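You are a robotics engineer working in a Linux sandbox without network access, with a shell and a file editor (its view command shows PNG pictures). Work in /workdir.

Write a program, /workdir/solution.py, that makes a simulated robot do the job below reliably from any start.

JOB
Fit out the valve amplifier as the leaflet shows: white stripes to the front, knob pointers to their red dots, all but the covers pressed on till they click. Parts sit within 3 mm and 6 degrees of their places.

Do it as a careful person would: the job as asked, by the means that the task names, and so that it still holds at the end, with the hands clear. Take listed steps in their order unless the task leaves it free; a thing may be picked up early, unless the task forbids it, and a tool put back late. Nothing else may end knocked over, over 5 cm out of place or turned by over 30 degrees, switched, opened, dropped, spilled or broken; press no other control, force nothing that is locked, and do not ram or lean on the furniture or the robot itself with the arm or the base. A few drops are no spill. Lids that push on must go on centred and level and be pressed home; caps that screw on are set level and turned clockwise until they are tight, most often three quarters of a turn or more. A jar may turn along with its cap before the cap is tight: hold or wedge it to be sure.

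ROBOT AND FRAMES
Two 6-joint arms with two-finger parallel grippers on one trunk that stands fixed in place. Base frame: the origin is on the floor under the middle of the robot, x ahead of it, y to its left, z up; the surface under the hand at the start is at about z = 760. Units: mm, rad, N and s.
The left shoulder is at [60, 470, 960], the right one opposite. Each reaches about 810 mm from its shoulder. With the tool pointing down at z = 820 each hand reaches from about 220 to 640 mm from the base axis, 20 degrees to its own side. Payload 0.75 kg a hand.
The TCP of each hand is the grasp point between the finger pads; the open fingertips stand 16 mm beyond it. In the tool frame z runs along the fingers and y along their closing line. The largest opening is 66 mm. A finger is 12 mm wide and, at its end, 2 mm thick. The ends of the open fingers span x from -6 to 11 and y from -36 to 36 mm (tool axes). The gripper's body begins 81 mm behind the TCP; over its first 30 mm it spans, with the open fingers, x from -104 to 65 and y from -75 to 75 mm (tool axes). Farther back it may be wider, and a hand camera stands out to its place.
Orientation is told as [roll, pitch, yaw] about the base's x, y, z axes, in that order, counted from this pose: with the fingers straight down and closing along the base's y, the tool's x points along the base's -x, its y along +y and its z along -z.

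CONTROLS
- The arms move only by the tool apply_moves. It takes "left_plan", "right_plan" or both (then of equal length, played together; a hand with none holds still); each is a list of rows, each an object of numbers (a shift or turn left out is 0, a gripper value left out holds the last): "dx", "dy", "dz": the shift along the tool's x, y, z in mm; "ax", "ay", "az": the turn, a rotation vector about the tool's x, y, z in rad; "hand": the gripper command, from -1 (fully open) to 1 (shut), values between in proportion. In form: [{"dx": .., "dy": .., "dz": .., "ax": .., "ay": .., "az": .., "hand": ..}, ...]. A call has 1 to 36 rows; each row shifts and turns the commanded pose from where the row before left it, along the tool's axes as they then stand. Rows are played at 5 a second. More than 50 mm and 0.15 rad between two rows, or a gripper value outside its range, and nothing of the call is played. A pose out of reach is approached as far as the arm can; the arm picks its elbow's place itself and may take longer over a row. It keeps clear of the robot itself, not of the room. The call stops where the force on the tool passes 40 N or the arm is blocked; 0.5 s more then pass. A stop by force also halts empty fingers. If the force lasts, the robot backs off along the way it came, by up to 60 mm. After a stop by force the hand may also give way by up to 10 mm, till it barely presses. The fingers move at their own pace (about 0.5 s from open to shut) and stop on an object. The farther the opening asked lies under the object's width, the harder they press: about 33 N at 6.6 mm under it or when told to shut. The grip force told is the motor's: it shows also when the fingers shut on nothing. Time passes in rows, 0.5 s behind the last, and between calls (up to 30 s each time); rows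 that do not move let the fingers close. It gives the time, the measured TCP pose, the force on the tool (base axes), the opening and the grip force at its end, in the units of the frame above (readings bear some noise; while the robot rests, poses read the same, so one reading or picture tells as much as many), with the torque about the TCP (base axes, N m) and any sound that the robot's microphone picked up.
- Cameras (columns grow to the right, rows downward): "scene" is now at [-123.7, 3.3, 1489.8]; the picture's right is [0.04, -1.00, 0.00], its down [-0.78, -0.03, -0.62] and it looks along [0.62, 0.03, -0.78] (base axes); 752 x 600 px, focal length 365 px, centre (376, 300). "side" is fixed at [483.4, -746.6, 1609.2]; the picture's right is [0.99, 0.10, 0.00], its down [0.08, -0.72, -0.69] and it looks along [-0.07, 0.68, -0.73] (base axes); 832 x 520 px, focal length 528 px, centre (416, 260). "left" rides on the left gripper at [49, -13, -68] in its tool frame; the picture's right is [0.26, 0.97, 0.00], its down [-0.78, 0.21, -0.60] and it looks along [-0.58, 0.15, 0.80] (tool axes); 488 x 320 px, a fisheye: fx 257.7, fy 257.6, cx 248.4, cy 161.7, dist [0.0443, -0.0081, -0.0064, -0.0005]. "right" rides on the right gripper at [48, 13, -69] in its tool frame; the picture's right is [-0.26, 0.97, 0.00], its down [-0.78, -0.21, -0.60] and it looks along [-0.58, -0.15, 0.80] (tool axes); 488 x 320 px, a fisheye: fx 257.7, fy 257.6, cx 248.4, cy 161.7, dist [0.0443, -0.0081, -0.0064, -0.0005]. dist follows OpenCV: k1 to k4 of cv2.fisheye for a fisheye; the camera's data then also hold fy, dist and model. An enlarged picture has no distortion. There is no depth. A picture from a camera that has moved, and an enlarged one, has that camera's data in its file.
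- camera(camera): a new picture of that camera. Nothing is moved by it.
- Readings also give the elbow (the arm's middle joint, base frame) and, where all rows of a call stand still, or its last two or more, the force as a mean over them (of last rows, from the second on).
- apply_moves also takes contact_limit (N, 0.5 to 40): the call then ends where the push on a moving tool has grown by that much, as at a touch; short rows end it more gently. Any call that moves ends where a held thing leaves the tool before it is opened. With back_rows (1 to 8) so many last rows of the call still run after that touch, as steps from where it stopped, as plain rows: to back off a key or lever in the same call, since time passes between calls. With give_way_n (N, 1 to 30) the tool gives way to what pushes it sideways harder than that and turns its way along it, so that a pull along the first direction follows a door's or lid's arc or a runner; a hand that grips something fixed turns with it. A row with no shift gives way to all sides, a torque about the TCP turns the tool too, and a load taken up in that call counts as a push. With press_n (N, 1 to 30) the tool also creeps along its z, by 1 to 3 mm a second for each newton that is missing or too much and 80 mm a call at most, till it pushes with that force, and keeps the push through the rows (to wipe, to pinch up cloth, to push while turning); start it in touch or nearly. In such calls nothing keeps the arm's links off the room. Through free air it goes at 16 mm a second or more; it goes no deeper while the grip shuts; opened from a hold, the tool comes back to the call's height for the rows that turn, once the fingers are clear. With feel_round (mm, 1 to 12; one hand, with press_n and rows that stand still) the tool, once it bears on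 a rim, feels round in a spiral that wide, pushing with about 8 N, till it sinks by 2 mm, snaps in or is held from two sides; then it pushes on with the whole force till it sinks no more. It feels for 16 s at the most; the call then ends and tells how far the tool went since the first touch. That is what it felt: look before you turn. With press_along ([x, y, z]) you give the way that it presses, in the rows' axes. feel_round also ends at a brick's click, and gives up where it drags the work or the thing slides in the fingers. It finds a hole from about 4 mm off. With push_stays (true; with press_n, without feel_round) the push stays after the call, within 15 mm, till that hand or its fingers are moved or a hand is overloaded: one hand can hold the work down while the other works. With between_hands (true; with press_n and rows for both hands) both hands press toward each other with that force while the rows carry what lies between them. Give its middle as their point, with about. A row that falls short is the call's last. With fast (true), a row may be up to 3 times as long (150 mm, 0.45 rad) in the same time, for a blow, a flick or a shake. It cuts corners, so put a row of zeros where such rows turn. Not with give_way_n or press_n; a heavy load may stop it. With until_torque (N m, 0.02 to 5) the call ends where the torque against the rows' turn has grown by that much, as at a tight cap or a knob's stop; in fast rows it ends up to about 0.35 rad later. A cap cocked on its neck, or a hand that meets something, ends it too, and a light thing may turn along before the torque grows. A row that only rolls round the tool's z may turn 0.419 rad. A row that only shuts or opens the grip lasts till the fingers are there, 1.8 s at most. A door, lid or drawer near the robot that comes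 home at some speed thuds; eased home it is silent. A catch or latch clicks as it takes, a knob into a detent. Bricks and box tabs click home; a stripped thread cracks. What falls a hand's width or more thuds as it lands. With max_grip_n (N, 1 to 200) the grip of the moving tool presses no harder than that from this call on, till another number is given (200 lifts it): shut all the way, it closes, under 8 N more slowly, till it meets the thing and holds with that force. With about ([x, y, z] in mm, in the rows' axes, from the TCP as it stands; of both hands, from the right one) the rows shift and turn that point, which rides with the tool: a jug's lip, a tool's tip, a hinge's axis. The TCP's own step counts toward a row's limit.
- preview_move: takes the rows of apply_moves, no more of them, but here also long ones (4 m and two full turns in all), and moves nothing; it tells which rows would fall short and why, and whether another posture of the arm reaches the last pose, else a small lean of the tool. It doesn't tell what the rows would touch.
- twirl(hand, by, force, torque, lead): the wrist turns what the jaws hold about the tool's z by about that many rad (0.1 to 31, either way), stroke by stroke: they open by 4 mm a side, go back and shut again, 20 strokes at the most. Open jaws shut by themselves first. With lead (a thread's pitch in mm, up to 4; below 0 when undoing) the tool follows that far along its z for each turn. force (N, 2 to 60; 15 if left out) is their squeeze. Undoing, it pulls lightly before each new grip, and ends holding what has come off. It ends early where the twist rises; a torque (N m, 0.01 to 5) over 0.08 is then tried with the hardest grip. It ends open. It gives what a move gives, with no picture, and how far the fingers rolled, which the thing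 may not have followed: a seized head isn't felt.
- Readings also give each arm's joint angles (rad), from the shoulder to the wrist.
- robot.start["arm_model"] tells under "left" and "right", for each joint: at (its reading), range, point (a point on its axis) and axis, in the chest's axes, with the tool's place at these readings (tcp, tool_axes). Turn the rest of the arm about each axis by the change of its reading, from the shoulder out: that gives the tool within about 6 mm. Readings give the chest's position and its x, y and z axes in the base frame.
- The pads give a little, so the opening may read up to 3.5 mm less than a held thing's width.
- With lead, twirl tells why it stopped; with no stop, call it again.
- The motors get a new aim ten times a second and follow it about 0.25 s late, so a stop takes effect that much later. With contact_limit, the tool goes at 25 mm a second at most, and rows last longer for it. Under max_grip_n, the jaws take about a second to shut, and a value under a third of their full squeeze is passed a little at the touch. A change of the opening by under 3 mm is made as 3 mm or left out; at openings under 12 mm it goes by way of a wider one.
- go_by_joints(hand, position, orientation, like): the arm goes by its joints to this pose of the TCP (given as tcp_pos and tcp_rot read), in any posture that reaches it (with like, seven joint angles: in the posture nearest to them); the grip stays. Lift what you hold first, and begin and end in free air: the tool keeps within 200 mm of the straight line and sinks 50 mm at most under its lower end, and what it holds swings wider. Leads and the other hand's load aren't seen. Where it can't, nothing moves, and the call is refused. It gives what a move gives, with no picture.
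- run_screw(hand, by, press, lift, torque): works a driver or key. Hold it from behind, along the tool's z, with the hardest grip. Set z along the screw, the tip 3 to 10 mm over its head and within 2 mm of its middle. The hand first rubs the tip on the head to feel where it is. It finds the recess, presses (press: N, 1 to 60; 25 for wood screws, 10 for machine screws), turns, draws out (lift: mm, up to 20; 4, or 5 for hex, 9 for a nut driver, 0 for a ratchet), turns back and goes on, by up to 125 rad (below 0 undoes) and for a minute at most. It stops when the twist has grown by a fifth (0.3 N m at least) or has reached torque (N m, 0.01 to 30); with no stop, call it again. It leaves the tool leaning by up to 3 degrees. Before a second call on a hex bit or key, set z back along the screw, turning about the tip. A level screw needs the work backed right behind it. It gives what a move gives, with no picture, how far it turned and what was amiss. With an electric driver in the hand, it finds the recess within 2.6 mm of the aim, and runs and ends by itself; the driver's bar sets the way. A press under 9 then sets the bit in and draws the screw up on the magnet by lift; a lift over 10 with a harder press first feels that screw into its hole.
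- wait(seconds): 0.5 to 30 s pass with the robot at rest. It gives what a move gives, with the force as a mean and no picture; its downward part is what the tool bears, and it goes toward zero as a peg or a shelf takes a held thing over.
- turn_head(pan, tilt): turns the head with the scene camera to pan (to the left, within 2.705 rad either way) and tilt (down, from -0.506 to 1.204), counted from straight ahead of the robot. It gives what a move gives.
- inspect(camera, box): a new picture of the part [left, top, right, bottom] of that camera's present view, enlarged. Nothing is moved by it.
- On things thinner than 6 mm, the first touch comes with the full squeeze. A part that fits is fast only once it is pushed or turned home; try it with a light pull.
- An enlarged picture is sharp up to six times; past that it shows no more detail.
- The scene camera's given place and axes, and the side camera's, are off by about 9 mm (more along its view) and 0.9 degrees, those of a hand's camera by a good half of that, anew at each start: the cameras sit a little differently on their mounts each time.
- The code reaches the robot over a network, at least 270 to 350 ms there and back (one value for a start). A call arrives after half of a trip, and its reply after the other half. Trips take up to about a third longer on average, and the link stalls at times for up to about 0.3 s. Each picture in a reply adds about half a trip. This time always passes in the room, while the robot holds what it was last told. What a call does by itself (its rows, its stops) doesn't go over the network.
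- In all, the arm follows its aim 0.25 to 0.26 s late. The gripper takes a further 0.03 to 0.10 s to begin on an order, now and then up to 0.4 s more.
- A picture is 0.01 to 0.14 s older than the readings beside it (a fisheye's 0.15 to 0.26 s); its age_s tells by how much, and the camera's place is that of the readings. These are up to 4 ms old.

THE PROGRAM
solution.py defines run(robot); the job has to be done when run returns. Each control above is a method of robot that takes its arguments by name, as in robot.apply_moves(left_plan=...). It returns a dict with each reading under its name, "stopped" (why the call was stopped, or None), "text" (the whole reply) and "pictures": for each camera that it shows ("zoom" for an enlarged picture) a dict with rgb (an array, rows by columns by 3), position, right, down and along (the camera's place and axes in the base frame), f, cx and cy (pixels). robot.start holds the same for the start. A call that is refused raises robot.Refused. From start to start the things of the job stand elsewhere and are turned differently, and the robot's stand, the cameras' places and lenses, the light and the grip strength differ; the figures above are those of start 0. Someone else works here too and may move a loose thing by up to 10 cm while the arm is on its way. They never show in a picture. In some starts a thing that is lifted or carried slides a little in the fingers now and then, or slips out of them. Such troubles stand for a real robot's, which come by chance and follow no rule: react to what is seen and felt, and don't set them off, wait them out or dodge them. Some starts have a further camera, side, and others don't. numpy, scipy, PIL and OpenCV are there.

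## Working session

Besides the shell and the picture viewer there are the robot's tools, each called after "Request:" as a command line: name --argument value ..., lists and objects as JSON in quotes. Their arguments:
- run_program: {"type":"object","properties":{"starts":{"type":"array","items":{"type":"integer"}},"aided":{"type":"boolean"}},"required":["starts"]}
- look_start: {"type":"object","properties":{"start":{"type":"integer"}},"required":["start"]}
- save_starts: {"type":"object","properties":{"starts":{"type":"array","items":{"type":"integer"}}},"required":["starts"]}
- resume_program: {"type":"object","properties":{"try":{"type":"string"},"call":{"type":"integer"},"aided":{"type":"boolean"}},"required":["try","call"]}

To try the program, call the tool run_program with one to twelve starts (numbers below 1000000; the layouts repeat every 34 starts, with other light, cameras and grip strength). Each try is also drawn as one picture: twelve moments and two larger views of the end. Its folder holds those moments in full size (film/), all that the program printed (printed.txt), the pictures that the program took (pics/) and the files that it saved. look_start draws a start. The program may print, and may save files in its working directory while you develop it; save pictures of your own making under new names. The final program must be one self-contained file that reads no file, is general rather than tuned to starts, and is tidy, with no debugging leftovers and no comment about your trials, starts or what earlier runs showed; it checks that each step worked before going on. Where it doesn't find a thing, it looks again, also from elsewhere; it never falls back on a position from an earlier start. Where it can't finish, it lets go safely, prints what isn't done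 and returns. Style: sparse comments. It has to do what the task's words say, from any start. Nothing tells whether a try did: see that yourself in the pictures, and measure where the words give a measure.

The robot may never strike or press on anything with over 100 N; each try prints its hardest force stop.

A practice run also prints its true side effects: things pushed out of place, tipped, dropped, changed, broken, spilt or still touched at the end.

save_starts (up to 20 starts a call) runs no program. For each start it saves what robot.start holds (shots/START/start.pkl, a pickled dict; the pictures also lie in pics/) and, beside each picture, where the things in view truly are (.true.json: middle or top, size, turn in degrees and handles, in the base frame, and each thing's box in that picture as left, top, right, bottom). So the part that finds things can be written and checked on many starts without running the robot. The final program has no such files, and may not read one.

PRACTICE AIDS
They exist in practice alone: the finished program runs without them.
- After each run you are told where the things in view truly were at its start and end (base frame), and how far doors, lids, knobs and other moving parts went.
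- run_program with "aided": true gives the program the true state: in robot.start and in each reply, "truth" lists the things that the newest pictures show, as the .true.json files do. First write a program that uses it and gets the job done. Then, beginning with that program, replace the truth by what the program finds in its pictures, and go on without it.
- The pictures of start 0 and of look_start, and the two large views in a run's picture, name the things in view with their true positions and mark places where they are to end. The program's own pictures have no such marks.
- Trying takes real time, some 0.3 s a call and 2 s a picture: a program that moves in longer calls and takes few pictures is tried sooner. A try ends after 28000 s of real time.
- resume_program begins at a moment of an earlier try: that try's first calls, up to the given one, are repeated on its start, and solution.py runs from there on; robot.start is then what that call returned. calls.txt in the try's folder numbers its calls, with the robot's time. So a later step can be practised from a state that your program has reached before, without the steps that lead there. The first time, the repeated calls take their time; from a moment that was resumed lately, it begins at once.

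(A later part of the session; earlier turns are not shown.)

```bash
cd /workdir && cat src/a_base.py src/b_arm.py
```

```text
"""Fits out the valve amplifier.

Poses are 4x4 matrices in the amplifier's frame: the origin lies on the table under the
middle of the chassis, x points to its back, y to its left and z up. Units are mm and rad.
"""
import re
from collections import namedtuple
from contextlib import suppress
from copy import copy
from functools import cached_property, lru_cache, partial
from itertools import combinations

import cv2
import numpy as np
from scipy import ndimage
from scipy.optimize import least_squares
from scipy.spatial.transform import Rotation

PI = np.pi
X, Y, Z = np.eye(3)


# ---------------------------------------------------------------- geometry

def norm(v):
    return np.sqrt((v * v).sum(-1))


def unit(v):
    return v / (norm(v)[..., None] + 1e-12)


def wrap(angle):
    return (angle + PI) % (2 * PI) - PI


def shift(x=0.0, y=0.0, z=0.0):
    p = np.stack(np.broadcast_arrays(x, y, z), -1)
    T = np.zeros(p.shape[:-1] + (4, 4)) + np.eye(4)
    T[..., :3, 3] = p
    return T


def turn(axis, angle):
    i, j = (axis + 1) % 3, (axis + 2) % 3
    T = np.zeros(np.shape(angle) + (4, 4)) + np.eye(4)
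    T[..., i, i] = T[..., j, j] = np.cos(angle)
    T[..., j, i] = np.sin(angle)
    T[..., i, j] = -T[..., j, i]
    return T


def frame(R, p):
    T = shift(*p)
    T[:3, :3] = R
    return T


def inverse(T):
    out = np.zeros_like(T)
    out[..., :3, :3] = np.swapaxes(T[..., :3, :3], -1, -2)
    out[..., :3, 3:] = -out[..., :3, :3] @ T[..., :3, 3:]
    out[..., 3, 3] = 1
    return out


def apply(T, points):
    if T.ndim == 2:
        return np.asarray(points) @ T[:3, :3].T + T[:3, 3]
    return points @ np.swapaxes(T[..., :3, :3], -1, -2) + T[..., None, :3, 3]


def nudge(x):
    """A small motion, given as three shifts (mm) and three turns (hundredths of a rad)."""
    return frame(Rotation.from_rotvec(np.asarray(x[3:6]) / 100).as_matrix(), x[:3])


def nudge_of(T):
    return np.r_[T[:3, 3], Rotation.from_matrix(T[:3, :3]).as_rotvec() * 100]


def plane_grid(centre, half, step):
    nx, ny = (int(round(h / step)) for h in np.broadcast_to(half, 2))
    x, y = np.meshgrid(np.arange(-nx, nx + 1), np.arange(-ny, ny + 1), indexing="ij")
    return np.stack([x, y, 0 * x], -1) * step + centre


def circle(angles):
    return np.stack([np.cos(angles), np.sin(angles), 0 * angles], -1)


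# ---------------------------------------------------------------- cameras

class View:
    """One picture with the pose of its camera."""

    def __init__(self, picture):
        self.rgb = np.ascontiguousarray(picture["rgb"])
        self.green = np.float32(self.rgb[..., 1])
        u, _, v = np.linalg.svd(np.column_stack([picture[k] for k in ("right", "down", "along")]))
        self.told = frame(u @ v, picture["position"])
        self.pose = self.told
        self.focal = np.array([picture["f"], picture.get("fy", picture["f"])])
        self.centre = np.array([picture["cx"], picture["cy"]]) - 0.5
        self.dist = picture.get("dist")
        self.size = np.array(self.rgb.shape[1::-1])
        self.robot = []
        self.slack = 1.0
        self.changed = None

    @cached_property
    def edges(self):
        """The structure tensor of the picture: xx - yy, 2 xy and xx + yy."""
        smooth = cv2.GaussianBlur(np.log(np.float32(self.rgb) + 25), (0, 0), 0.7)
        dx, dy = (cv2.Sobel(smooth, -1, *order, scale=0.125) for order in ((1, 0), (0, 1)))
        xx, yy, xy = (dx * dx).sum(2), (dy * dy).sum(2), (dx * dy).sum(2)
        return np.dstack([xx - yy, 2 * xy, xx + yy])

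    def stretch(self, angle):
        return np.polyval([*self.dist[::-1], 1], np.minimum(angle, 1.4) ** 2)

    def pixel(self, local):
        if self.dist is None:
            return local[..., :2] / np.maximum(local[..., 2:], 1e-3) * self.focal + self.centre
        radius = norm(local[..., :2]) + 1e-9
        angle = np.arctan2(radius, local[..., 2])
        return local[..., :2] * (angle * self.stretch(angle) / radius)[..., None] * self.focal + self.centre

    def project(self, points):
        return self.pixel(apply(inverse(self.pose), points))

    def inside(self, uv, border=2):
        return ((uv > border) & (uv < self.size - 1 - border)).all(-1)

    def sample(self, image, points):
        return lookup(image, self.project(points), cv2.INTER_CUBIC)


def lookup(image, uv, method=cv2.INTER_LINEAR):
    flat = np.clip(uv, -9, 9999).astype(np.float32).reshape(-1, 2)
    block = np.pad(flat, ((0, -len(flat) % 256), (0, 0))).reshape(-1, 256, 2)
    values = cv2.remap(image, block, None, method)
    return values.reshape(-1, *image.shape[2:])[:len(flat)].reshape(uv.shape[:-1] + image.shape[2:])


# ---------------------------------------------------------------- the chassis

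DECK_Z = 45.0
SOCKET_Z = 58.0
MAT_Z = 8.0
SOCKETS = np.array([[x, y, SOCKET_Z] for x, ys in ((67, (47, 0, -47)), (0, (93, 31, -31, -93)),
                                                   (-64, (53, -53))) for y in ys])
PIN_HOLES = 8.73 * circle(PI / 8 + np.arange(8) * PI / 4)
RED_DOTS = np.array([[-46.5, y, DECK_Z - 0.1] for y in (108, 0, -108)])


def socket_candidates(view, centre, half):
    step = 0.7
    grid = plane_grid(0, 10.6, step)
    holes = np.clip((norm(grid[:, :, None] - PIN_HOLES).min(2) - 1.5) / 1.5 + 0.5, 0, 1)
    template = holes * (0.35 + 0.65 * np.clip((norm(grid) - 4.2) / 1.5 + 0.5, 0, 1))
    area = plane_grid(centre, half, step)
    score = cv2.matchTemplate(view.sample(view.green, area), template.astype(np.float32),
                              cv2.TM_CCOEFF_NORMED)
    i, j = np.nonzero((score == ndimage.maximum_filter(score, 21)) & (score > 0.5))
    best = np.argsort(-score[i, j])[:25]
    return area[i[best] + len(grid) // 2, j[best] + len(grid) // 2]


def match_sockets(found, slack):
    """Pairs sockets with found spots by the best similarity transform."""
    spots, model = found[:, :2] @ [1, 1j], SOCKETS[:, :2] @ [1, 1j]
    pairs = np.argwhere(abs(model[:, None] - spots) < slack)
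    best, result = 2.2, None
    for i, a in pairs:
        for j, b in pairs[pairs[:, 0] > i]:
            scale = (spots[a] - spots[b]) / (model[i] - model[j])
            if abs(abs(scale) - 1) > 0.2 or abs(np.angle(scale)) > 0.6:
                continue
            gap = abs((model[:, None] - model[i]) * scale + spots[a] - spots)
            score = np.clip(1 - gap.min(1) / 12, 0, 1).sum() - abs(model[i] - spots[a]) / slack / 2
            if score > best:
                near = gap.min(1) < 9
                best, result = score, (SOCKETS[near], found[gap.argmin(1)[near]])
    return result


def find_dot(view, point, radius, search):
    step = 0.25
    template = np.clip((norm(plane_grid(0, radius + 1.1, step)) - radius) / 0.9 + 0.5, 0, 1)
    patch = view.sample(view.green, plane_grid(point, radius + 1.1 + search, step))
    score = cv2.matchTemplate(patch, template.astype(np.float32), cv2.TM_CCOEFF_NORMED)
    i, j = np.unravel_index(score.argmax(), score.shape)
    last = len(score) - 1
    if score[i, j] < 0.8 or not (0 < i < last and 0 < j < last):
        return None
    fine = [(a - c) / 2 / min(a - 2 * b + c, -1e-9) for a, b, c in (score[i - 1:i + 2, j], score[i, j - 1:j + 2])]
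    return view.project(point + step * np.array([i + fine[0] - last / 2, j + fine[1] - last / 2, 0]))


def resect(view, points, pixels):
    start = view.pose

    def misfit(x):
        return np.r_[(view.pixel(apply(inverse(start @ nudge(x)), points)) - pixels).ravel(), 0.01 * x]

    fit = least_squares(misfit, np.zeros(6), loss="soft_l1", f_scale=0.5)
    view.pose = start @ nudge(fit.x)
    return np.median(abs(fit.fun))


def locate_camera(view):
    """Corrects view.pose from the marks on the chassis; returns the marks and their pixels."""
    match = match_sockets(socket_candidates(view, SOCKET_Z * Z, (130, 160)), 45)
    if match is None:
        return None
    resect(view, match[0], view.project(match[1]))
    for search in (2, 1):
        marks = []
        for socket in SOCKETS:
            holes = [(p, uv) for p in socket + PIN_HOLES if (uv := find_dot(view, p, 1.5, search)) is not None]
            marks += holes if len(holes) >= 6 else []
        marks += [(p, uv) for p in RED_DOTS if (uv := find_dot(view, p, 2.3, 2)) is not None]
        if len(marks) < 22:
            return None
        points, pixels = map(np.array, zip(*marks))
        error = resect(view, points, pixels)
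    return (points, pixels) if error < 0.4 else None


# ---------------------------------------------------------------- the arms

UPPER_ARM = shift(59.55, 0, 300)
FOREARM = 300.0
WRIST_TO_TCP = 199.7
JOINT_LOW = np.array([-2.9, -1.6, 0.48, -2.9, 0.25, -2.95])
JOINT_HIGH = np.array([2.9, 1.17, 2.75, 2.9, 2.1, 2.95])
TOOL_DOWN = np.diag([-1.0, 1, -1])
FULL_OPENING = 66.0
ROLLS = np.array([True, False, False, True, False, True])
# Link, weight (N) and centre of mass.
WEIGHTS = ((1, 7.8, (42, 0, 210)), (2, 7.2, (0, 0, 190)), (4, 1.1, (0, 0, 45)), (5, 5.9, (-25, 0, 110)))
# By joint, in mrad or mrad per N m.
DROOP = np.array([0, 3.7, -1, 0, 0, 0])
SAG = np.array([5, 2.8, 2.3, 11, 5, 14])
FRICTION = np.array([3.2, 9.3, 5, 3.6, 4.1, 4.3])
LOAD_FRICTION = np.array([0, 1.55, 1.05, 0, 0, 0])
CREEP = np.array([0.6, 0.4, 1, 1, 1, 1]) / 1000
JITTER = np.array([0.7, 0.7, 0.7, 0.25, 0.25, 0.25])


class Arm:
    """Kinematics of one arm. Joint angles are those that the motors read."""

    def __init__(self, name, start):
        self.name = name
        self.side = 1 if name == "left" else -1
        chest = frame(np.array(start["chest axes"]).T, start["chest position"])
        self.shoulder = chest @ shift(*start["arm_model"][name]["point"][1])
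        self.base = self.shoulder
        self.offsets = np.zeros(6)
        self.read(start)
        self.lens = View(start["pictures"][name])
        self.mount = inverse(self.told) @ self.lens.told
        self.heading = np.zeros(6)
        self.restart(self.links(self.q)[-1])
        self.part = self.hold = None

    def read(self, reply):
        R = Rotation.from_euler("xyz", reply[self.name + "_tcp_rot"]).as_matrix() @ TOOL_DOWN
        self.told = frame(R, reply[self.name + "_tcp_pos"])
        self.q = self.solve(inverse(self.shoulder) @ self.told)
        self.width = reply[self.name + "_width"]
        self.force = np.array(reply[self.name + "_contact_force"])

    def links(self, q):
        """The frames of the six joints and of the tool, from the shoulder."""
        s = -self.side
        waist = turn(2, s * q[..., 0])
        upper = waist @ turn(1, q[..., 1])
        elbow = upper @ UPPER_ARM @ turn(1, q[..., 2])
        forearm = elbow @ shift(z=FOREARM) @ turn(2, s * q[..., 3])
        wrist = forearm @ turn(1, q[..., 4])
        roll = wrist @ turn(2, s * q[..., 5])
        return waist, upper, elbow, forearm, wrist, roll, roll @ shift(z=WRIST_TO_TCP)

    def solve(self, T):
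        s = -self.side
        wrist = T[..., :3, 3] - WRIST_TO_TCP * T[..., :3, 2]
        upper, crank = norm(UPPER_ARM[:3, 3]), np.arctan2(UPPER_ARM[0, 3], UPPER_ARM[2, 3])
        waist = np.arctan2(wrist[..., 1], wrist[..., 0])
        bend = np.arccos(np.clip((norm(wrist) ** 2 - upper ** 2 - FOREARM ** 2) / (2 * upper * FOREARM), -1, 0.975))
        lean = (np.arctan2(norm(wrist[..., :2]), wrist[..., 2])
                - np.arctan2(FOREARM * np.sin(bend), upper + FOREARM * np.cos(bend)))
        M = turn(1, -lean - bend) @ turn(2, -waist) @ T
        return np.stack([s * waist, lean - crank, bend + crank, s * np.arctan2(M[..., 1, 2], M[..., 0, 2]),
                         np.arccos(np.clip(M[..., 2, 2], -1, 1)), s * np.arctan2(M[..., 2, 1], -M[..., 2, 0])], -1)

    def pose_at(self, q):
        return self.base @ self.links(q + self.offsets)[-1]

    def joints_for(self, pose):
        return self.solve(inverse(self.base) @ pose) - self.offsets

    @property
    def pose(self):
        return self.pose_at(self.q)

    def jacobian(self, q, point):
        """How each joint moves a point (given from the shoulder) and turns the tool, as a nudge per rad."""
        links = np.array(self.links(q)[:6])
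        axes = np.where(ROLLS[:, None], -self.side * links[:, :3, 2], links[:, :3, 1])
        return np.c_[np.cross(axes, point - links[:, :3, 3]), 100 * axes].T

    def lag(self, q, load=0):
        """How far weight, friction and a further load (N m) leave the joints from their aims."""
        links = self.links(q + 0.001 * np.eye(7, 6))
        energy = sum(weight * links[k][:, 2] @ [*centre, 1] for k, weight, centre in WEIGHTS)
        load = load + energy[6] - energy[:6]
        return (DROOP + SAG * load - self.heading * (FRICTION + LOAD_FRICTION * abs(load))) / 1000

    def restart(self, command):
        """The robot has set its commanded pose anew, to about this one."""
        spread = self.jacobian(self.q, np.zeros(3)) * 0.004
        self.command, self.doubt = command, spread @ spread.T

    def track_command(self):
        """A Kalman update of the commanded pose from where a free move has ended."""
        moving = abs(self.heading) == 1
        effect = np.linalg.inv(self.jacobian(self.q, np.zeros(3)))[moving]
        jitter = (np.linalg.inv(self.jacobian(self.q, self.command[:3, 3])) * JITTER)[moving]
        surprise = (self.q - self.aim - self.lag(self.q))[moving]
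        if norm((self.jacobian(self.q, self.command[:3, 3])[:3, moving] @ surprise)) > 4:
            self.restart(self.command)
        weight = np.linalg.inv(effect @ self.doubt @ effect.T + jitter @ jitter.T + 1e-6 * np.eye(len(surprise)))
        gain = self.doubt @ effect.T @ weight
        self.command = nudge(gain @ surprise) @ self.command
        self.doubt = self.doubt - gain @ effect @ self.doubt + np.diag(0.03 * JITTER) ** 2

    def load_from(self, q, point, force):
        """The joint torques from a force on this point of the tool."""
        return force @ self.base[:3, :3] @ self.jacobian(q, apply(self.links(q)[-1], point))[:3] / 1000

    @property
    def aim(self):
        return self.solve(self.command)

    def rows(self, aims):
        """Turns joint aims into rows of apply_moves, rounded as the robot rounds them."""
        rows = []
        for aim in aims:
            parts = 2
            while parts > 1:
                way = nudge_of(inverse(self.command) @ self.links(aim)[-1])
                parts = int(max(norm(way[:3]) / 49, norm(way[3:]) / 14.7)) + 1
                step = (way / parts).round(1)
                self.command = self.command @ nudge(step)
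                rows.append(dict(zip(("dx", "dy", "dz", "ax", "ay", "az"), (step / [1, 1, 1, 100, 100, 100]).tolist())))
        return rows

    def aims_along(self, path):
        aims = []
        for q, step in zip(path, np.diff(np.r_[[self.q], path], axis=0)):
            self.heading = np.clip(step / CREEP, -1, 1) if step.any() else self.heading
            aims.append(q - self.lag(q))
        return aims


def joint_margin(q):
    return np.minimum(q - JOINT_LOW, JOINT_HIGH - q).min(-1)


def calibrate(arm, sightings, base, mount):
    """Fits the arm's base, joint offsets and camera mount to its sightings of the chassis."""
    spread = np.r_[30, 30, 2, 0.6, 0.6, 5, 2, 2, 8, 5, 8, 5, 5, 6, 1, 1, 1]
    joints = np.array([s[0] for s in sightings])

    def adopt(x):
        arm.base = base @ nudge(x[:6])
        arm.offsets = np.r_[0, x[6:11]] / 100
        arm.mount = mount @ nudge(x[11:])

    def misfit(x):
        adopt(x)
        cameras = inverse(arm.pose_at(joints) @ arm.mount)
        errors = [(view.pixel(apply(camera, points)) - pixels).ravel() * 7 / np.sqrt(len(points))
                  for camera, (_, view, points, pixels) in zip(cameras, sightings)]
        return np.concatenate(errors + [x / spread])

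    fit = least_squares(misfit, np.zeros(len(spread)), loss="soft_l1")
    adopt(fit.x)
    return np.sqrt(2 * fit.cost / len(sightings))
```

```bash
cd /workdir && cat src/c_parts.py src/d_vision.py
```

```text
# ---------------------------------------------------------------- solids

class Solid:
    """An upright box with rounded vertical edges; without flat sides it is a cylinder."""

    def __init__(self, pose, low, high, radius=0.0, half=(0, 0)):
        self.pose = pose @ shift(z=(low + high) / 2)
        self.into = inverse(self.pose)
        self.centre = self.pose[:3, 3]
        self.half = np.array([*half, (high - low) / 2])
        self.radius = radius
        self.reach = np.hypot(norm(self.half[:2]) + radius, self.half[2])

    def distance(self, points):
        x, y, z = np.moveaxis(abs(apply(self.into, points)) - self.half, -1, 0)
        return corner_distance(corner_distance(x, y) - self.radius, z)

    def surface(self, step):
        if self.radius:
            ring = self.radius * circle(np.linspace(0, 2 * PI, int(7 * self.radius / step) + 4, endpoint=False))
            heights = np.linspace(-self.half[2], self.half[2], int(2 * self.half[2] / step) + 2)
            points = [ring + z * Z for z in heights] + [ring[::2] / 2 + z * Z for z in heights[[0, -1]]]
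            return apply(self.pose, np.concatenate(points))
        axes = [np.linspace(-h, h, int(2 * h / step) + 2) for h in self.half]
        grid = np.stack(np.meshgrid(*axes), -1).reshape(-1, 3)
        return apply(self.pose, grid[np.isclose(abs(grid), self.half).any(1)])


def corner_distance(a, b):
    return np.minimum(np.maximum(a, b), 0) + np.sqrt(np.maximum(a, 0) ** 2 + np.maximum(b, 0) ** 2)


def block(pose, x, y, z):
    return Solid(pose @ shift(sum(x) / 2, sum(y) / 2), *z, half=((x[1] - x[0]) / 2, (y[1] - y[0]) / 2))


def distance_to(solids, points, limit=40.0):
    flat = points.reshape(-1, 3)
    result = np.full(len(flat), limit)
    square = (flat * flat).sum(1)
    for solid in solids:
        near = np.flatnonzero(square - 2 * flat @ solid.centre < (solid.reach + limit) ** 2 - solid.centre @ solid.centre)
        result[near] = np.minimum(result[near], solid.distance(flat[near]))
    return result.reshape(points.shape[:-1])


class Fingers:
    DEPTH = np.array([-72, -55, -40, -20, 0, 8, 16])
    BACK = np.array([-20, -27, -24, -17, -8, -4.5, -1.5])
    FRONT = np.array([20, 29, 25, 17.5, 11.5, 10, 8.5])
    THICKNESS = np.array([31, 28, 25, 18, 9.5, 6, 2.5])

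    def __init__(self, pose, opening, sweep):
        self.pose, self.into, self.gap, self.sweep = pose, inverse(pose), opening / 2, sweep / 2
        self.centre, self.reach = apply(pose, -35 * Z), 80

    def section(self, z):
        return (np.interp(z, self.DEPTH, table) for table in (self.BACK, self.FRONT, self.THICKNESS + self.sweep))

    def distance(self, points):
        x, y, z = np.moveaxis(apply(self.into, points), -1, 0)
        back, front, thickness = self.section(z)
        across = np.maximum(self.gap - abs(y), (abs(y) - self.gap - thickness) * 0.92)
        return corner_distance(corner_distance(np.maximum(back - x, x - front) * 0.93, across), abs(z + 28) - 44)

    def surface(self, step):
        points = []
        for z in (16, 11, 6, 0, -7, -14, -22, -30, -39, -48, -58):
            back, front, thickness = self.section(z)
            points += [[x, side * (self.gap + t), z] for x in np.linspace(back, front, int((front - back) / step) + 3)
                       for t in (0, thickness) for side in (1, -1)]
        return apply(self.pose, points)


def gripper_solids(pose, opening, sweep=0):
    return [Fingers(pose, opening, sweep),
            block(pose, (-34, 28), (-76, 76), (-97, -71)),
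            block(pose, (-114, 20), (-25, 25), (-135, -94)),
            block(pose, (28, 65), (-25, 25), (-100, -69)),
            Solid(pose, -232, -132, 34)]


def arm_solids(arm, q):
    links = arm.links(q + arm.offsets)
    return [block(arm.base @ links[1], (-30, 30), (-40, 40), (0, 300)),
            Solid(arm.base @ links[2], -70, FOREARM + 20, 42)]


TRANSFORMERS = np.array([[67, y, DECK_Z] for y in (103.2, -103.2)])
SHAFTS = np.array([[-66, y, DECK_Z] for y in (108, 0, -108)])
CHASSIS = ([Solid(shift(), 0, DECK_Z, half=(100, 135))]
           + [Solid(shift(*p), -13, 0, 15) for p in SOCKETS]
           + [Solid(shift(*p), 0, 43, half=(24, 24)) for p in TRANSFORMERS]
           + [Solid(shift(*p), 0, 15, 4) for p in SHAFTS])


# ---------------------------------------------------------------- the parts

class Round:
    """A kind of part that is turned about its z. Its x points to the stripe or pointer."""

    def __init__(self, name, profile):
        self.name = name
        self.z, self.r = np.array([row[:2] for row in profile], float).T
        self.colours = np.array([row[2] for row in profile[:-1]])
        self.length, self.radius = self.z[-1], self.r.max()
        self.slopes = unit(np.stack([np.diff(self.z), -np.diff(self.r)], -1))
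        self.sharp = (self.colours[1:] != self.colours[:-1]) | ((self.slopes[1:] * self.slopes[:-1]).sum(1) < 0.5)

    def solids(self, pose):
        pins = [Solid(pose, 0, self.z[0], 10)] if self.z[0] else []
        if "glass" not in self.colours:
            return [Solid(pose, self.z[0], self.length, self.radius)] + pins
        return pins + [Solid(pose, 11, 31, 14.8), Solid(pose, 31, self.length - 3.5, self.r[3]),
                       Solid(pose, self.length - 16, self.length, 0.65 * self.r[3])]

    def facing(self, eye, angles):
        """The cosine between each band's normal and the way to the eye, by band and angle."""
        out = circle(angles) @ eye - self.r[:-1, None]
        return (self.slopes[:, :1] * out + self.slopes[:, 1:] * (eye[2] - self.z[:-1, None])) / norm(eye)

    def skin(self, eye=None):
        """Points on the surface, or those that face an eye at this place, and their colours."""
        lengths = np.r_[0, np.cumsum(np.hypot(np.diff(self.z), np.diff(self.r)))]
        along = np.arange(2.5, lengths[-1], 4.0)
        band = np.searchsorted(lengths, along) - 1
        z, r = np.interp(along, lengths, self.z), np.interp(along, lengths, self.r)
        angles = np.linspace(0, 2 * PI, 20, endpoint=False)
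        seen = np.ones(len(angles), bool) if eye is None else self.facing(eye, angles)[band] > 0.35
        k, a = np.nonzero(seen & (r[:, None] > 5))
        return circle(angles[a]) * r[k, None] + z[k, None] * Z, self.colours[band[k]]

    def outline(self, eye):
        """Points on the edges that an eye at this place sees, and the edges' directions."""
        angles = np.linspace(0, 2 * PI, 40, endpoint=False)
        seen = self.facing(eye, angles) > 0
        k, a = np.nonzero((seen[1:] ^ seen[:-1]) | (seen[1:] & self.sharp[:, None]))
        points = [circle(angles[a]) * self.r[k + 1, None] + self.z[k + 1, None] * Z]
        ways = [circle(angles[a] + PI / 2)]
        for k in np.flatnonzero(np.diff(self.z) > 3):
            cosine = (self.r[k] - self.slopes[k, 1] / self.slopes[k, 0] * (eye[2] - self.z[k])) / (norm(eye[:2]) + 1e-6)
            if abs(cosine) < 0.97:
                for out in circle(np.arctan2(eye[1], eye[0]) + np.array([1, -1]) * np.arccos(cosine)):
                    a, b = (out * self.r[j] + self.z[j] * Z for j in (k, k + 1))
                    points.append(along_edge(a, b, eye))
                    ways.append(unit(b - a) + 0 * points[-1])
        return np.concatenate(points), np.concatenate(ways)


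def along_edge(a, b, eye):
    count = int(norm(np.cross(b - a, unit(eye - a))) / 2.3) + 1
    return a + (b - a) * ((np.arange(count) + 0.5) / count)[:, None]


class Box:
    def __init__(self, name, half, length):
        self.name, self.half, self.length, self.radius = name, half, length, max(half)

    def solids(self, pose):
        return [Solid(pose, 0, self.length, half=self.half)]

    def skin(self, eye=None):
        solid = self.solids(shift())[0]
        points = solid.surface(9)
        if eye is not None:
            points = points[solid.distance(points + 3 * unit(eye - points)) > 1]
        return points, np.full(len(points), "red")

    def outline(self, eye):
        half = np.array([*self.half, self.length / 2])
        middle, points, ways = half[2] * Z, [], []
        faces = [sign * axis for axis in (X, Y, Z) for sign in (1, -1)]
        for i, m in enumerate(faces):
            for n in faces[:i - i % 2]:
                if max((eye - middle - m * half) @ m, (eye - middle - n * half) @ n) > 0:
                    way = np.cross(m, n)
                    a, b = (middle + (m + n + end * way) * (half - 0.25) for end in (0.93, -0.93))
                    points.append(along_edge(a, b, eye))
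                    ways.append(way + 0 * points[-1])
        return np.concatenate(points), np.concatenate(ways)


class Tray(Box):
    RINGS = np.array([[x, y, MAT_Z] for x in (-95, 0, 95) for y in (-72, 0, 72)])
    INNER, OUTER, RIM = 10.5, 16.5, 12.0

    def solids(self, pose):
        return super().solids(pose) + [Solid(pose @ shift(*p), 0, self.RIM, self.OUTER) for p in self.RINGS]

    def outline(self, eye):
        points, ways = super().outline(eye)
        out = circle(np.arange(16) * PI / 8)
        rims = [p + radius * out + self.RIM * Z for p in self.RINGS for radius in (self.INNER, self.OUTER)]
        return np.concatenate([points[::4], *rims]), np.concatenate([ways[::4]] + [np.cross(Z, out)] * len(rims))


def valve(name, length, radius, colour):
    dome = [(length - drop, share * radius, "mirror") for drop, share in ((6.2, 0.97), (3, 0.73), (0.8, 0.39), (0, 0))]
    return Round(name, [(11, 0, colour), (11, 14.8, colour), (27, 14.8, "glass"),
                        (42 if radius > 15 else 29.9, radius, "glass"), (length - 8.7, radius, "glass"), *dome])


TRAY = Tray("tray", (140, 110), MAT_Z)
MAT = Box("mat", (140, 115), MAT_Z)
COVER = Box("transformer cover", (27, 27), 48.0)
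CAPACITOR = Round("capacitor", [(11, 0, "black"), (11, 14.8, "black"), (27, 14.8, "blue"), (61.6, 14.8, "blue"),
                                (63.2, 13.2, "blue"), (63.2, 11, "mirror"), (63.2, 0, "")])
RECTIFIER = valve("rectifier valve", 95.2, 17.9, "brown")
POWER = valve("power valve", 83.3, 14.5, "black")
DRIVER = valve("driver valve", 59.2, 13.75, "red")
KNOB = Round("amplifier knob", [(0, 0, "cream"), (0, 13.5, "cream"), (15.8, 13.5, "cream"), (16.5, 12.8, "cream"),
                                (16.5, 0, "")])
SHIELD = Round("valve shield", [(0, 0, "hollow"), (0, 16.9, "steel"), (0, 18.5, "steel"), (68, 18.5, "mirror"),
                                (68, 7, "hollow"), (68, 0, "")])
PLUGS = (CAPACITOR, RECTIFIER, POWER, DRIVER)


class Part:
    def __init__(self, kind, pose):
        self.kind, self.pose = kind, pose
        self.failures = 0
        self.forget_mark()

    def forget_mark(self):
        self.keyed = self.kind in (COVER, SHIELD)
        self.unseen = np.ones(360, bool)
        self.closed_end = 0.0

    @property
    def centre(self):
        return apply(self.pose, self.kind.length / 2 * Z)

    @property
    def upright(self):
        return abs(self.pose[2, 2]) > 0.85

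    def solids(self):
        return self.kind.solids(self.pose)


# ---------------------------------------------------------------- measuring a part

Fit = namedtuple("Fit", "pose share count by_view")
RAY_STEPS = 1.5 * 1.2 ** np.arange(34)


def in_sight(view, points, solids):
    """Which points the camera sees past these solids and the robot."""
    eye = view.pose[:3, 3]
    steps = RAY_STEPS[RAY_STEPS < norm(eye - points).min(initial=999) - 25]
    rays = points[:, None] + unit(eye - points)[:, None] * steps[:, None]
    free = distance_to(solids + view.robot, rays, 8.0) > 0.3 + 0.012 * steps
    return free.all(1) & view.inside(view.project(points), 3)


def edge_peaks(view, uv, normals, scale, reach):
    """The places (mm) and strengths of the best few edges across each point."""
    steps = np.arange(-reach, reach + 1e-6, np.clip(0.6 / np.median(scale), reach / 45, reach / 3))
    tensor = lookup(view.edges, uv[:, None] + (normals * scale[:, None])[:, None] * steps[:, None])
    nx, ny = normals.T[..., None]
    size = np.sqrt(tensor[..., 2]) + 1e-6
    response = (tensor[..., 0] * (nx * nx - ny * ny) + tensor[..., 1] * 2 * nx * ny) / size
    a, b, c = response[:, :-2], response[:, 1:-1], response[:, 2:]
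    agreement = np.clip(b / size[:, 1:-1], 0, 1)
    strength = (b > a) * (b >= c) * agreement ** 3 * b * b / (b * b + 0.03 ** 2)
    place = steps[1:-1] + (steps[1] - steps[0]) * np.clip((a - c) / 2 / np.minimum(a - 2 * b + c, -1e-9), -1, 1)
    best = np.argsort(-strength, 1)[:, :4]
    return np.take_along_axis(place, best, 1), np.take_along_axis(strength, best, 1)


def edge_evidence(kind, pose, view, solids, axes, reach):
    points, ways = kind.outline(apply(inverse(pose), view.pose[:3, 3]))
    points, ways = apply(pose, points), ways @ pose[:3, :3].T
    seen = in_sight(view, points, solids)
    if seen.sum() < 8:
        return None
    points, ways = points[seen], ways[seen]
    across = unit(np.cross(ways, view.pose[:3, 3] - points))
    uv = view.project(points)
    normals = unit(view.project(points + 0.1 * ways) - uv)[:, ::-1] * [1, -1]
    scale = ((view.project(points + 0.1 * across) - uv) * normals).sum(1) * 10
    place, strength = edge_peaks(view, uv, normals * np.sign(scale)[:, None], abs(scale), reach)
    R = axes[:3, :3]
    effect = np.c_[across @ R, np.cross(points - axes[:3, 3], across) @ R / 100]
    return effect, across @ view.pose[:3, :2], place, strength, np.hypot(0.35, 0.6 / scale)


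def fit_edges(kind, pose, views, solids, axes, spread):
    """Moves a part until its outline meets the edges in the views.

    spread tells how far it is expected to be off, along and about the given axes.
    The result holds the pose, the share of the outline that was found, how many of its
    points were in sight, and the pose as each view has it.
    """
    rng = np.random.default_rng(0)
    spread = np.r_[spread, np.repeat([view.slack for view in views], 2)]
    start, x = inverse(axes) @ pose, np.zeros(len(spread))
    wide = 2 * spread[:3].max() + 3
    for reach, tries in ((wide, 48), (min(wide, 5), 12), (2.5, 1)):
        found = [(i, e) for i, view in enumerate(views) if (e := edge_evidence(kind, pose, view, solids, axes, reach))]
        if not found:
            return Fit(pose, 0.0, 0, {})
        effect = np.concatenate([np.c_[e[0], np.kron(np.eye(len(views))[i], e[1])] for i, e in found])
        place, strength, noise = (np.concatenate([e[k] for _, e in found]) for k in (2, 3, 4))
        place = (place + (effect[:, :6] @ x[:6])[:, None]).astype(np.float32)
        guesses = x + rng.normal(size=(tries, len(x))) * spread * np.linspace(0, 1.3 * reach / wide, tries)[:, None]
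        for blur in (0.22 * reach, 0.15 * reach, 0.1 * reach, 0.06 * reach, 0.03 * reach, 0, 0):
            variance = (noise ** 2 + blur ** 2).astype(np.float32)[:, None]
            pull = strength * np.exp(-(place - (guesses @ effect.T).astype(np.float32)[..., None]) ** 2 / 2 / variance)
            weight = 0.25 * pull / variance
            normal = (effect.T * weight.sum(2)[:, None]) @ effect + np.diag(spread ** -2.0)
            guesses = np.linalg.solve(normal, ((weight * place).sum(2) @ effect)[..., None])[..., 0]
        support = pull.max(2).sum(1)
        best = np.argmax(support - 2 * ((guesses / spread) ** 2).sum(1))
        x = guesses[best]
        pose = axes @ nudge(x) @ start
    by_view = {views[i]: shift(*views[i].pose[:3, :2] @ x[6 + 2 * i:8 + 2 * i]) @ pose for i, _ in found}
    return Fit(pose, support[best] / len(noise), len(noise), by_view)


def mark_contrast(kind, fit, solids):
    """For each degree about the part's axis: how much it looks like the stripe or pointer, and how well it shows."""
    angles = np.radians(np.arange(360))
    out, sideways = circle(angles), circle(angles + PI / 2)
    if kind is KNOB:
        line, normals, width, sign = out[:, None] * np.arange(6, 12.0)[:, None] + 16.8 * Z, 0 * out + Z, 2.0, -1
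    else:
        line, normals, width, sign = out[:, None] * 15.1 + np.arange(14, 25, 2)[:, None] * Z, out, 3.0, 1
    across = width * np.array([-0.85, -0.3, 0, 0.3, 0.85])
    strip = line[:, :, None] + sideways[:, None, None] * across[:, None]
    total, weights = np.zeros(360), np.zeros(360)
    for view, pose in fit.by_view.items():
        eye = apply(inverse(pose), view.pose[:3, 3])
        to_eye = unit(eye - line[:, 3])
        seen = in_sight(view, apply(pose, line[::3].reshape(-1, 3)), solids).reshape(120, -1).repeat(3, 0)
        seen &= ((to_eye * normals).sum(1) > 0.12)[:, None]
        light = np.log(view.sample(view.rgb, apply(pose, strip))[..., 1:].mean(-1).clip(0) + 20) * sign
        contrast = (light[..., 1:4].mean(-1) - light[..., [0, 4]].max(-1)).clip(-0.1, 1)
        pixels = width * view.focal[0] / norm(eye) * norm(np.cross(sideways, to_eye))
        weight = (seen.sum(1) >= 4) * (abs((sideways * to_eye).sum(1)) < 0.85) * np.clip(pixels - 1.5, 0, 8) ** 2
        total += weight * (contrast * seen).sum(1) / np.maximum(seen.sum(1), 1)
        weights += weight
    return total / (weights + 0.5), weights


def end_for_end(kind, pose):
    return pose @ shift(z=kind.length) @ turn(0, PI)


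def shield_end(view, face, solids):
    """From 1 where this end of a shield shows its vent hole, to -1 where it shows its thin rim."""
    out = circle(np.arange(24) * PI / 12)
    radii = np.array([[4.5, 5, 5.5], [8.5, 9, 9.5], [12.5, 13, 13.5], [17.5, 17.7, 17.9]])
    seen = in_sight(view, apply(face, 9 * out), solids)
    if seen.sum() <= 16:
        return 0
    light = np.log(view.sample(view.rgb, apply(face, out[seen, None, None] * radii[..., None])) + 20.0).mean(2)
    steps = np.diff(light @ [[1 / 3, -3], [1 / 3, 0], [1 / 3, 3]], axis=1)
    vent, rim = norm(np.median(steps[:, ::2] - steps[:, 1:2], 0)) * [1, 0.5]
    return (vent - rim) / (vent + rim + 0.1)


def cover_end(view, face, solids):
    """1 where this end of a cover is plain, -1 where it shows a light rim round a darker inside."""
    side = np.array([[u, v, 0] for v in range(-18, 19, 6) for u in (20, 21, 22, 24.7, 25.3, 25.9)])
    points = apply(face @ turn(2, np.arange(4) * PI / 2), side).reshape(-1, 6, 3)
    seen = in_sight(view, points[:, 2], solids)
    if seen.sum() < 14:
        return 0
    light = np.log(view.sample(view.rgb, points[seen])[..., 0] + 20.0)
    return np.sign(0.04 - np.percentile(light[:, 3:].max(1) - light[:, :3].max(1), 35))


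def closed_end_evidence(kind, fit, solids):
    """Above zero if the closed end of a shield or cover is where the fit has it."""
    detail, judge = (7, shield_end) if kind is SHIELD else (2.5, cover_end)
    total = 0
    for view, pose in fit.by_view.items():
        for sign, end in ((1, pose), (-1, end_for_end(kind, pose))):
            face = end @ shift(z=kind.length)
            eye = apply(inverse(face), view.pose[:3, 3])
            pixels = detail * view.focal[0] / norm(eye) * unit(eye)[2]
            if pixels > 2:
                total += sign * min(pixels - 2, 6) * judge(view, face, solids)
    return total


def adopt_fit(part, fit, solids):
    """Gives the part the fitted pose, with x toward its mark. Tells whether the mark was seen."""
    part.pose = fit.pose
    if part.kind in (COVER, SHIELD):
        part.closed_end = min(part.closed_end, 6) + closed_end_evidence(part.kind, fit, solids)
        if part.closed_end < 0:
            part.pose, part.closed_end = end_for_end(part.kind, fit.pose), -part.closed_end
        return True
    score, weights = mark_contrast(part.kind, fit, solids)
    peak = score.argmax()
    if score[peak] > {DRIVER: 0.2, RECTIFIER: 0.24, KNOB: 0.2}.get(part.kind, 0.3):
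        near = np.arange(-7, 8)
        mass = (score[(peak + near) % 360] - score[peak] / 3).clip(0)
        part.pose = fit.pose @ turn(2, np.radians(peak + mass @ near / mass.sum()))
        part.keyed = True
        return True
    if part.keyed and np.roll(weights, 25)[:51].min() > 8:
        part.forget_mark()
    if part.kind is KNOB and (weights > 8).all():
        part.pose = end_for_end(KNOB, fit.pose)
        part.forget_mark()
    elif not part.keyed:
        part.unseen = (part.unseen if (part.unseen & (weights < 4)).any() else True) & (weights < 4)
        hiding = ndimage.gaussian_filter1d(part.unseen * 1.0, 30, mode="wrap").argmax()
        part.pose, part.unseen = fit.pose @ turn(2, np.radians(hiding)), np.roll(part.unseen, -hiding)
    return False
```

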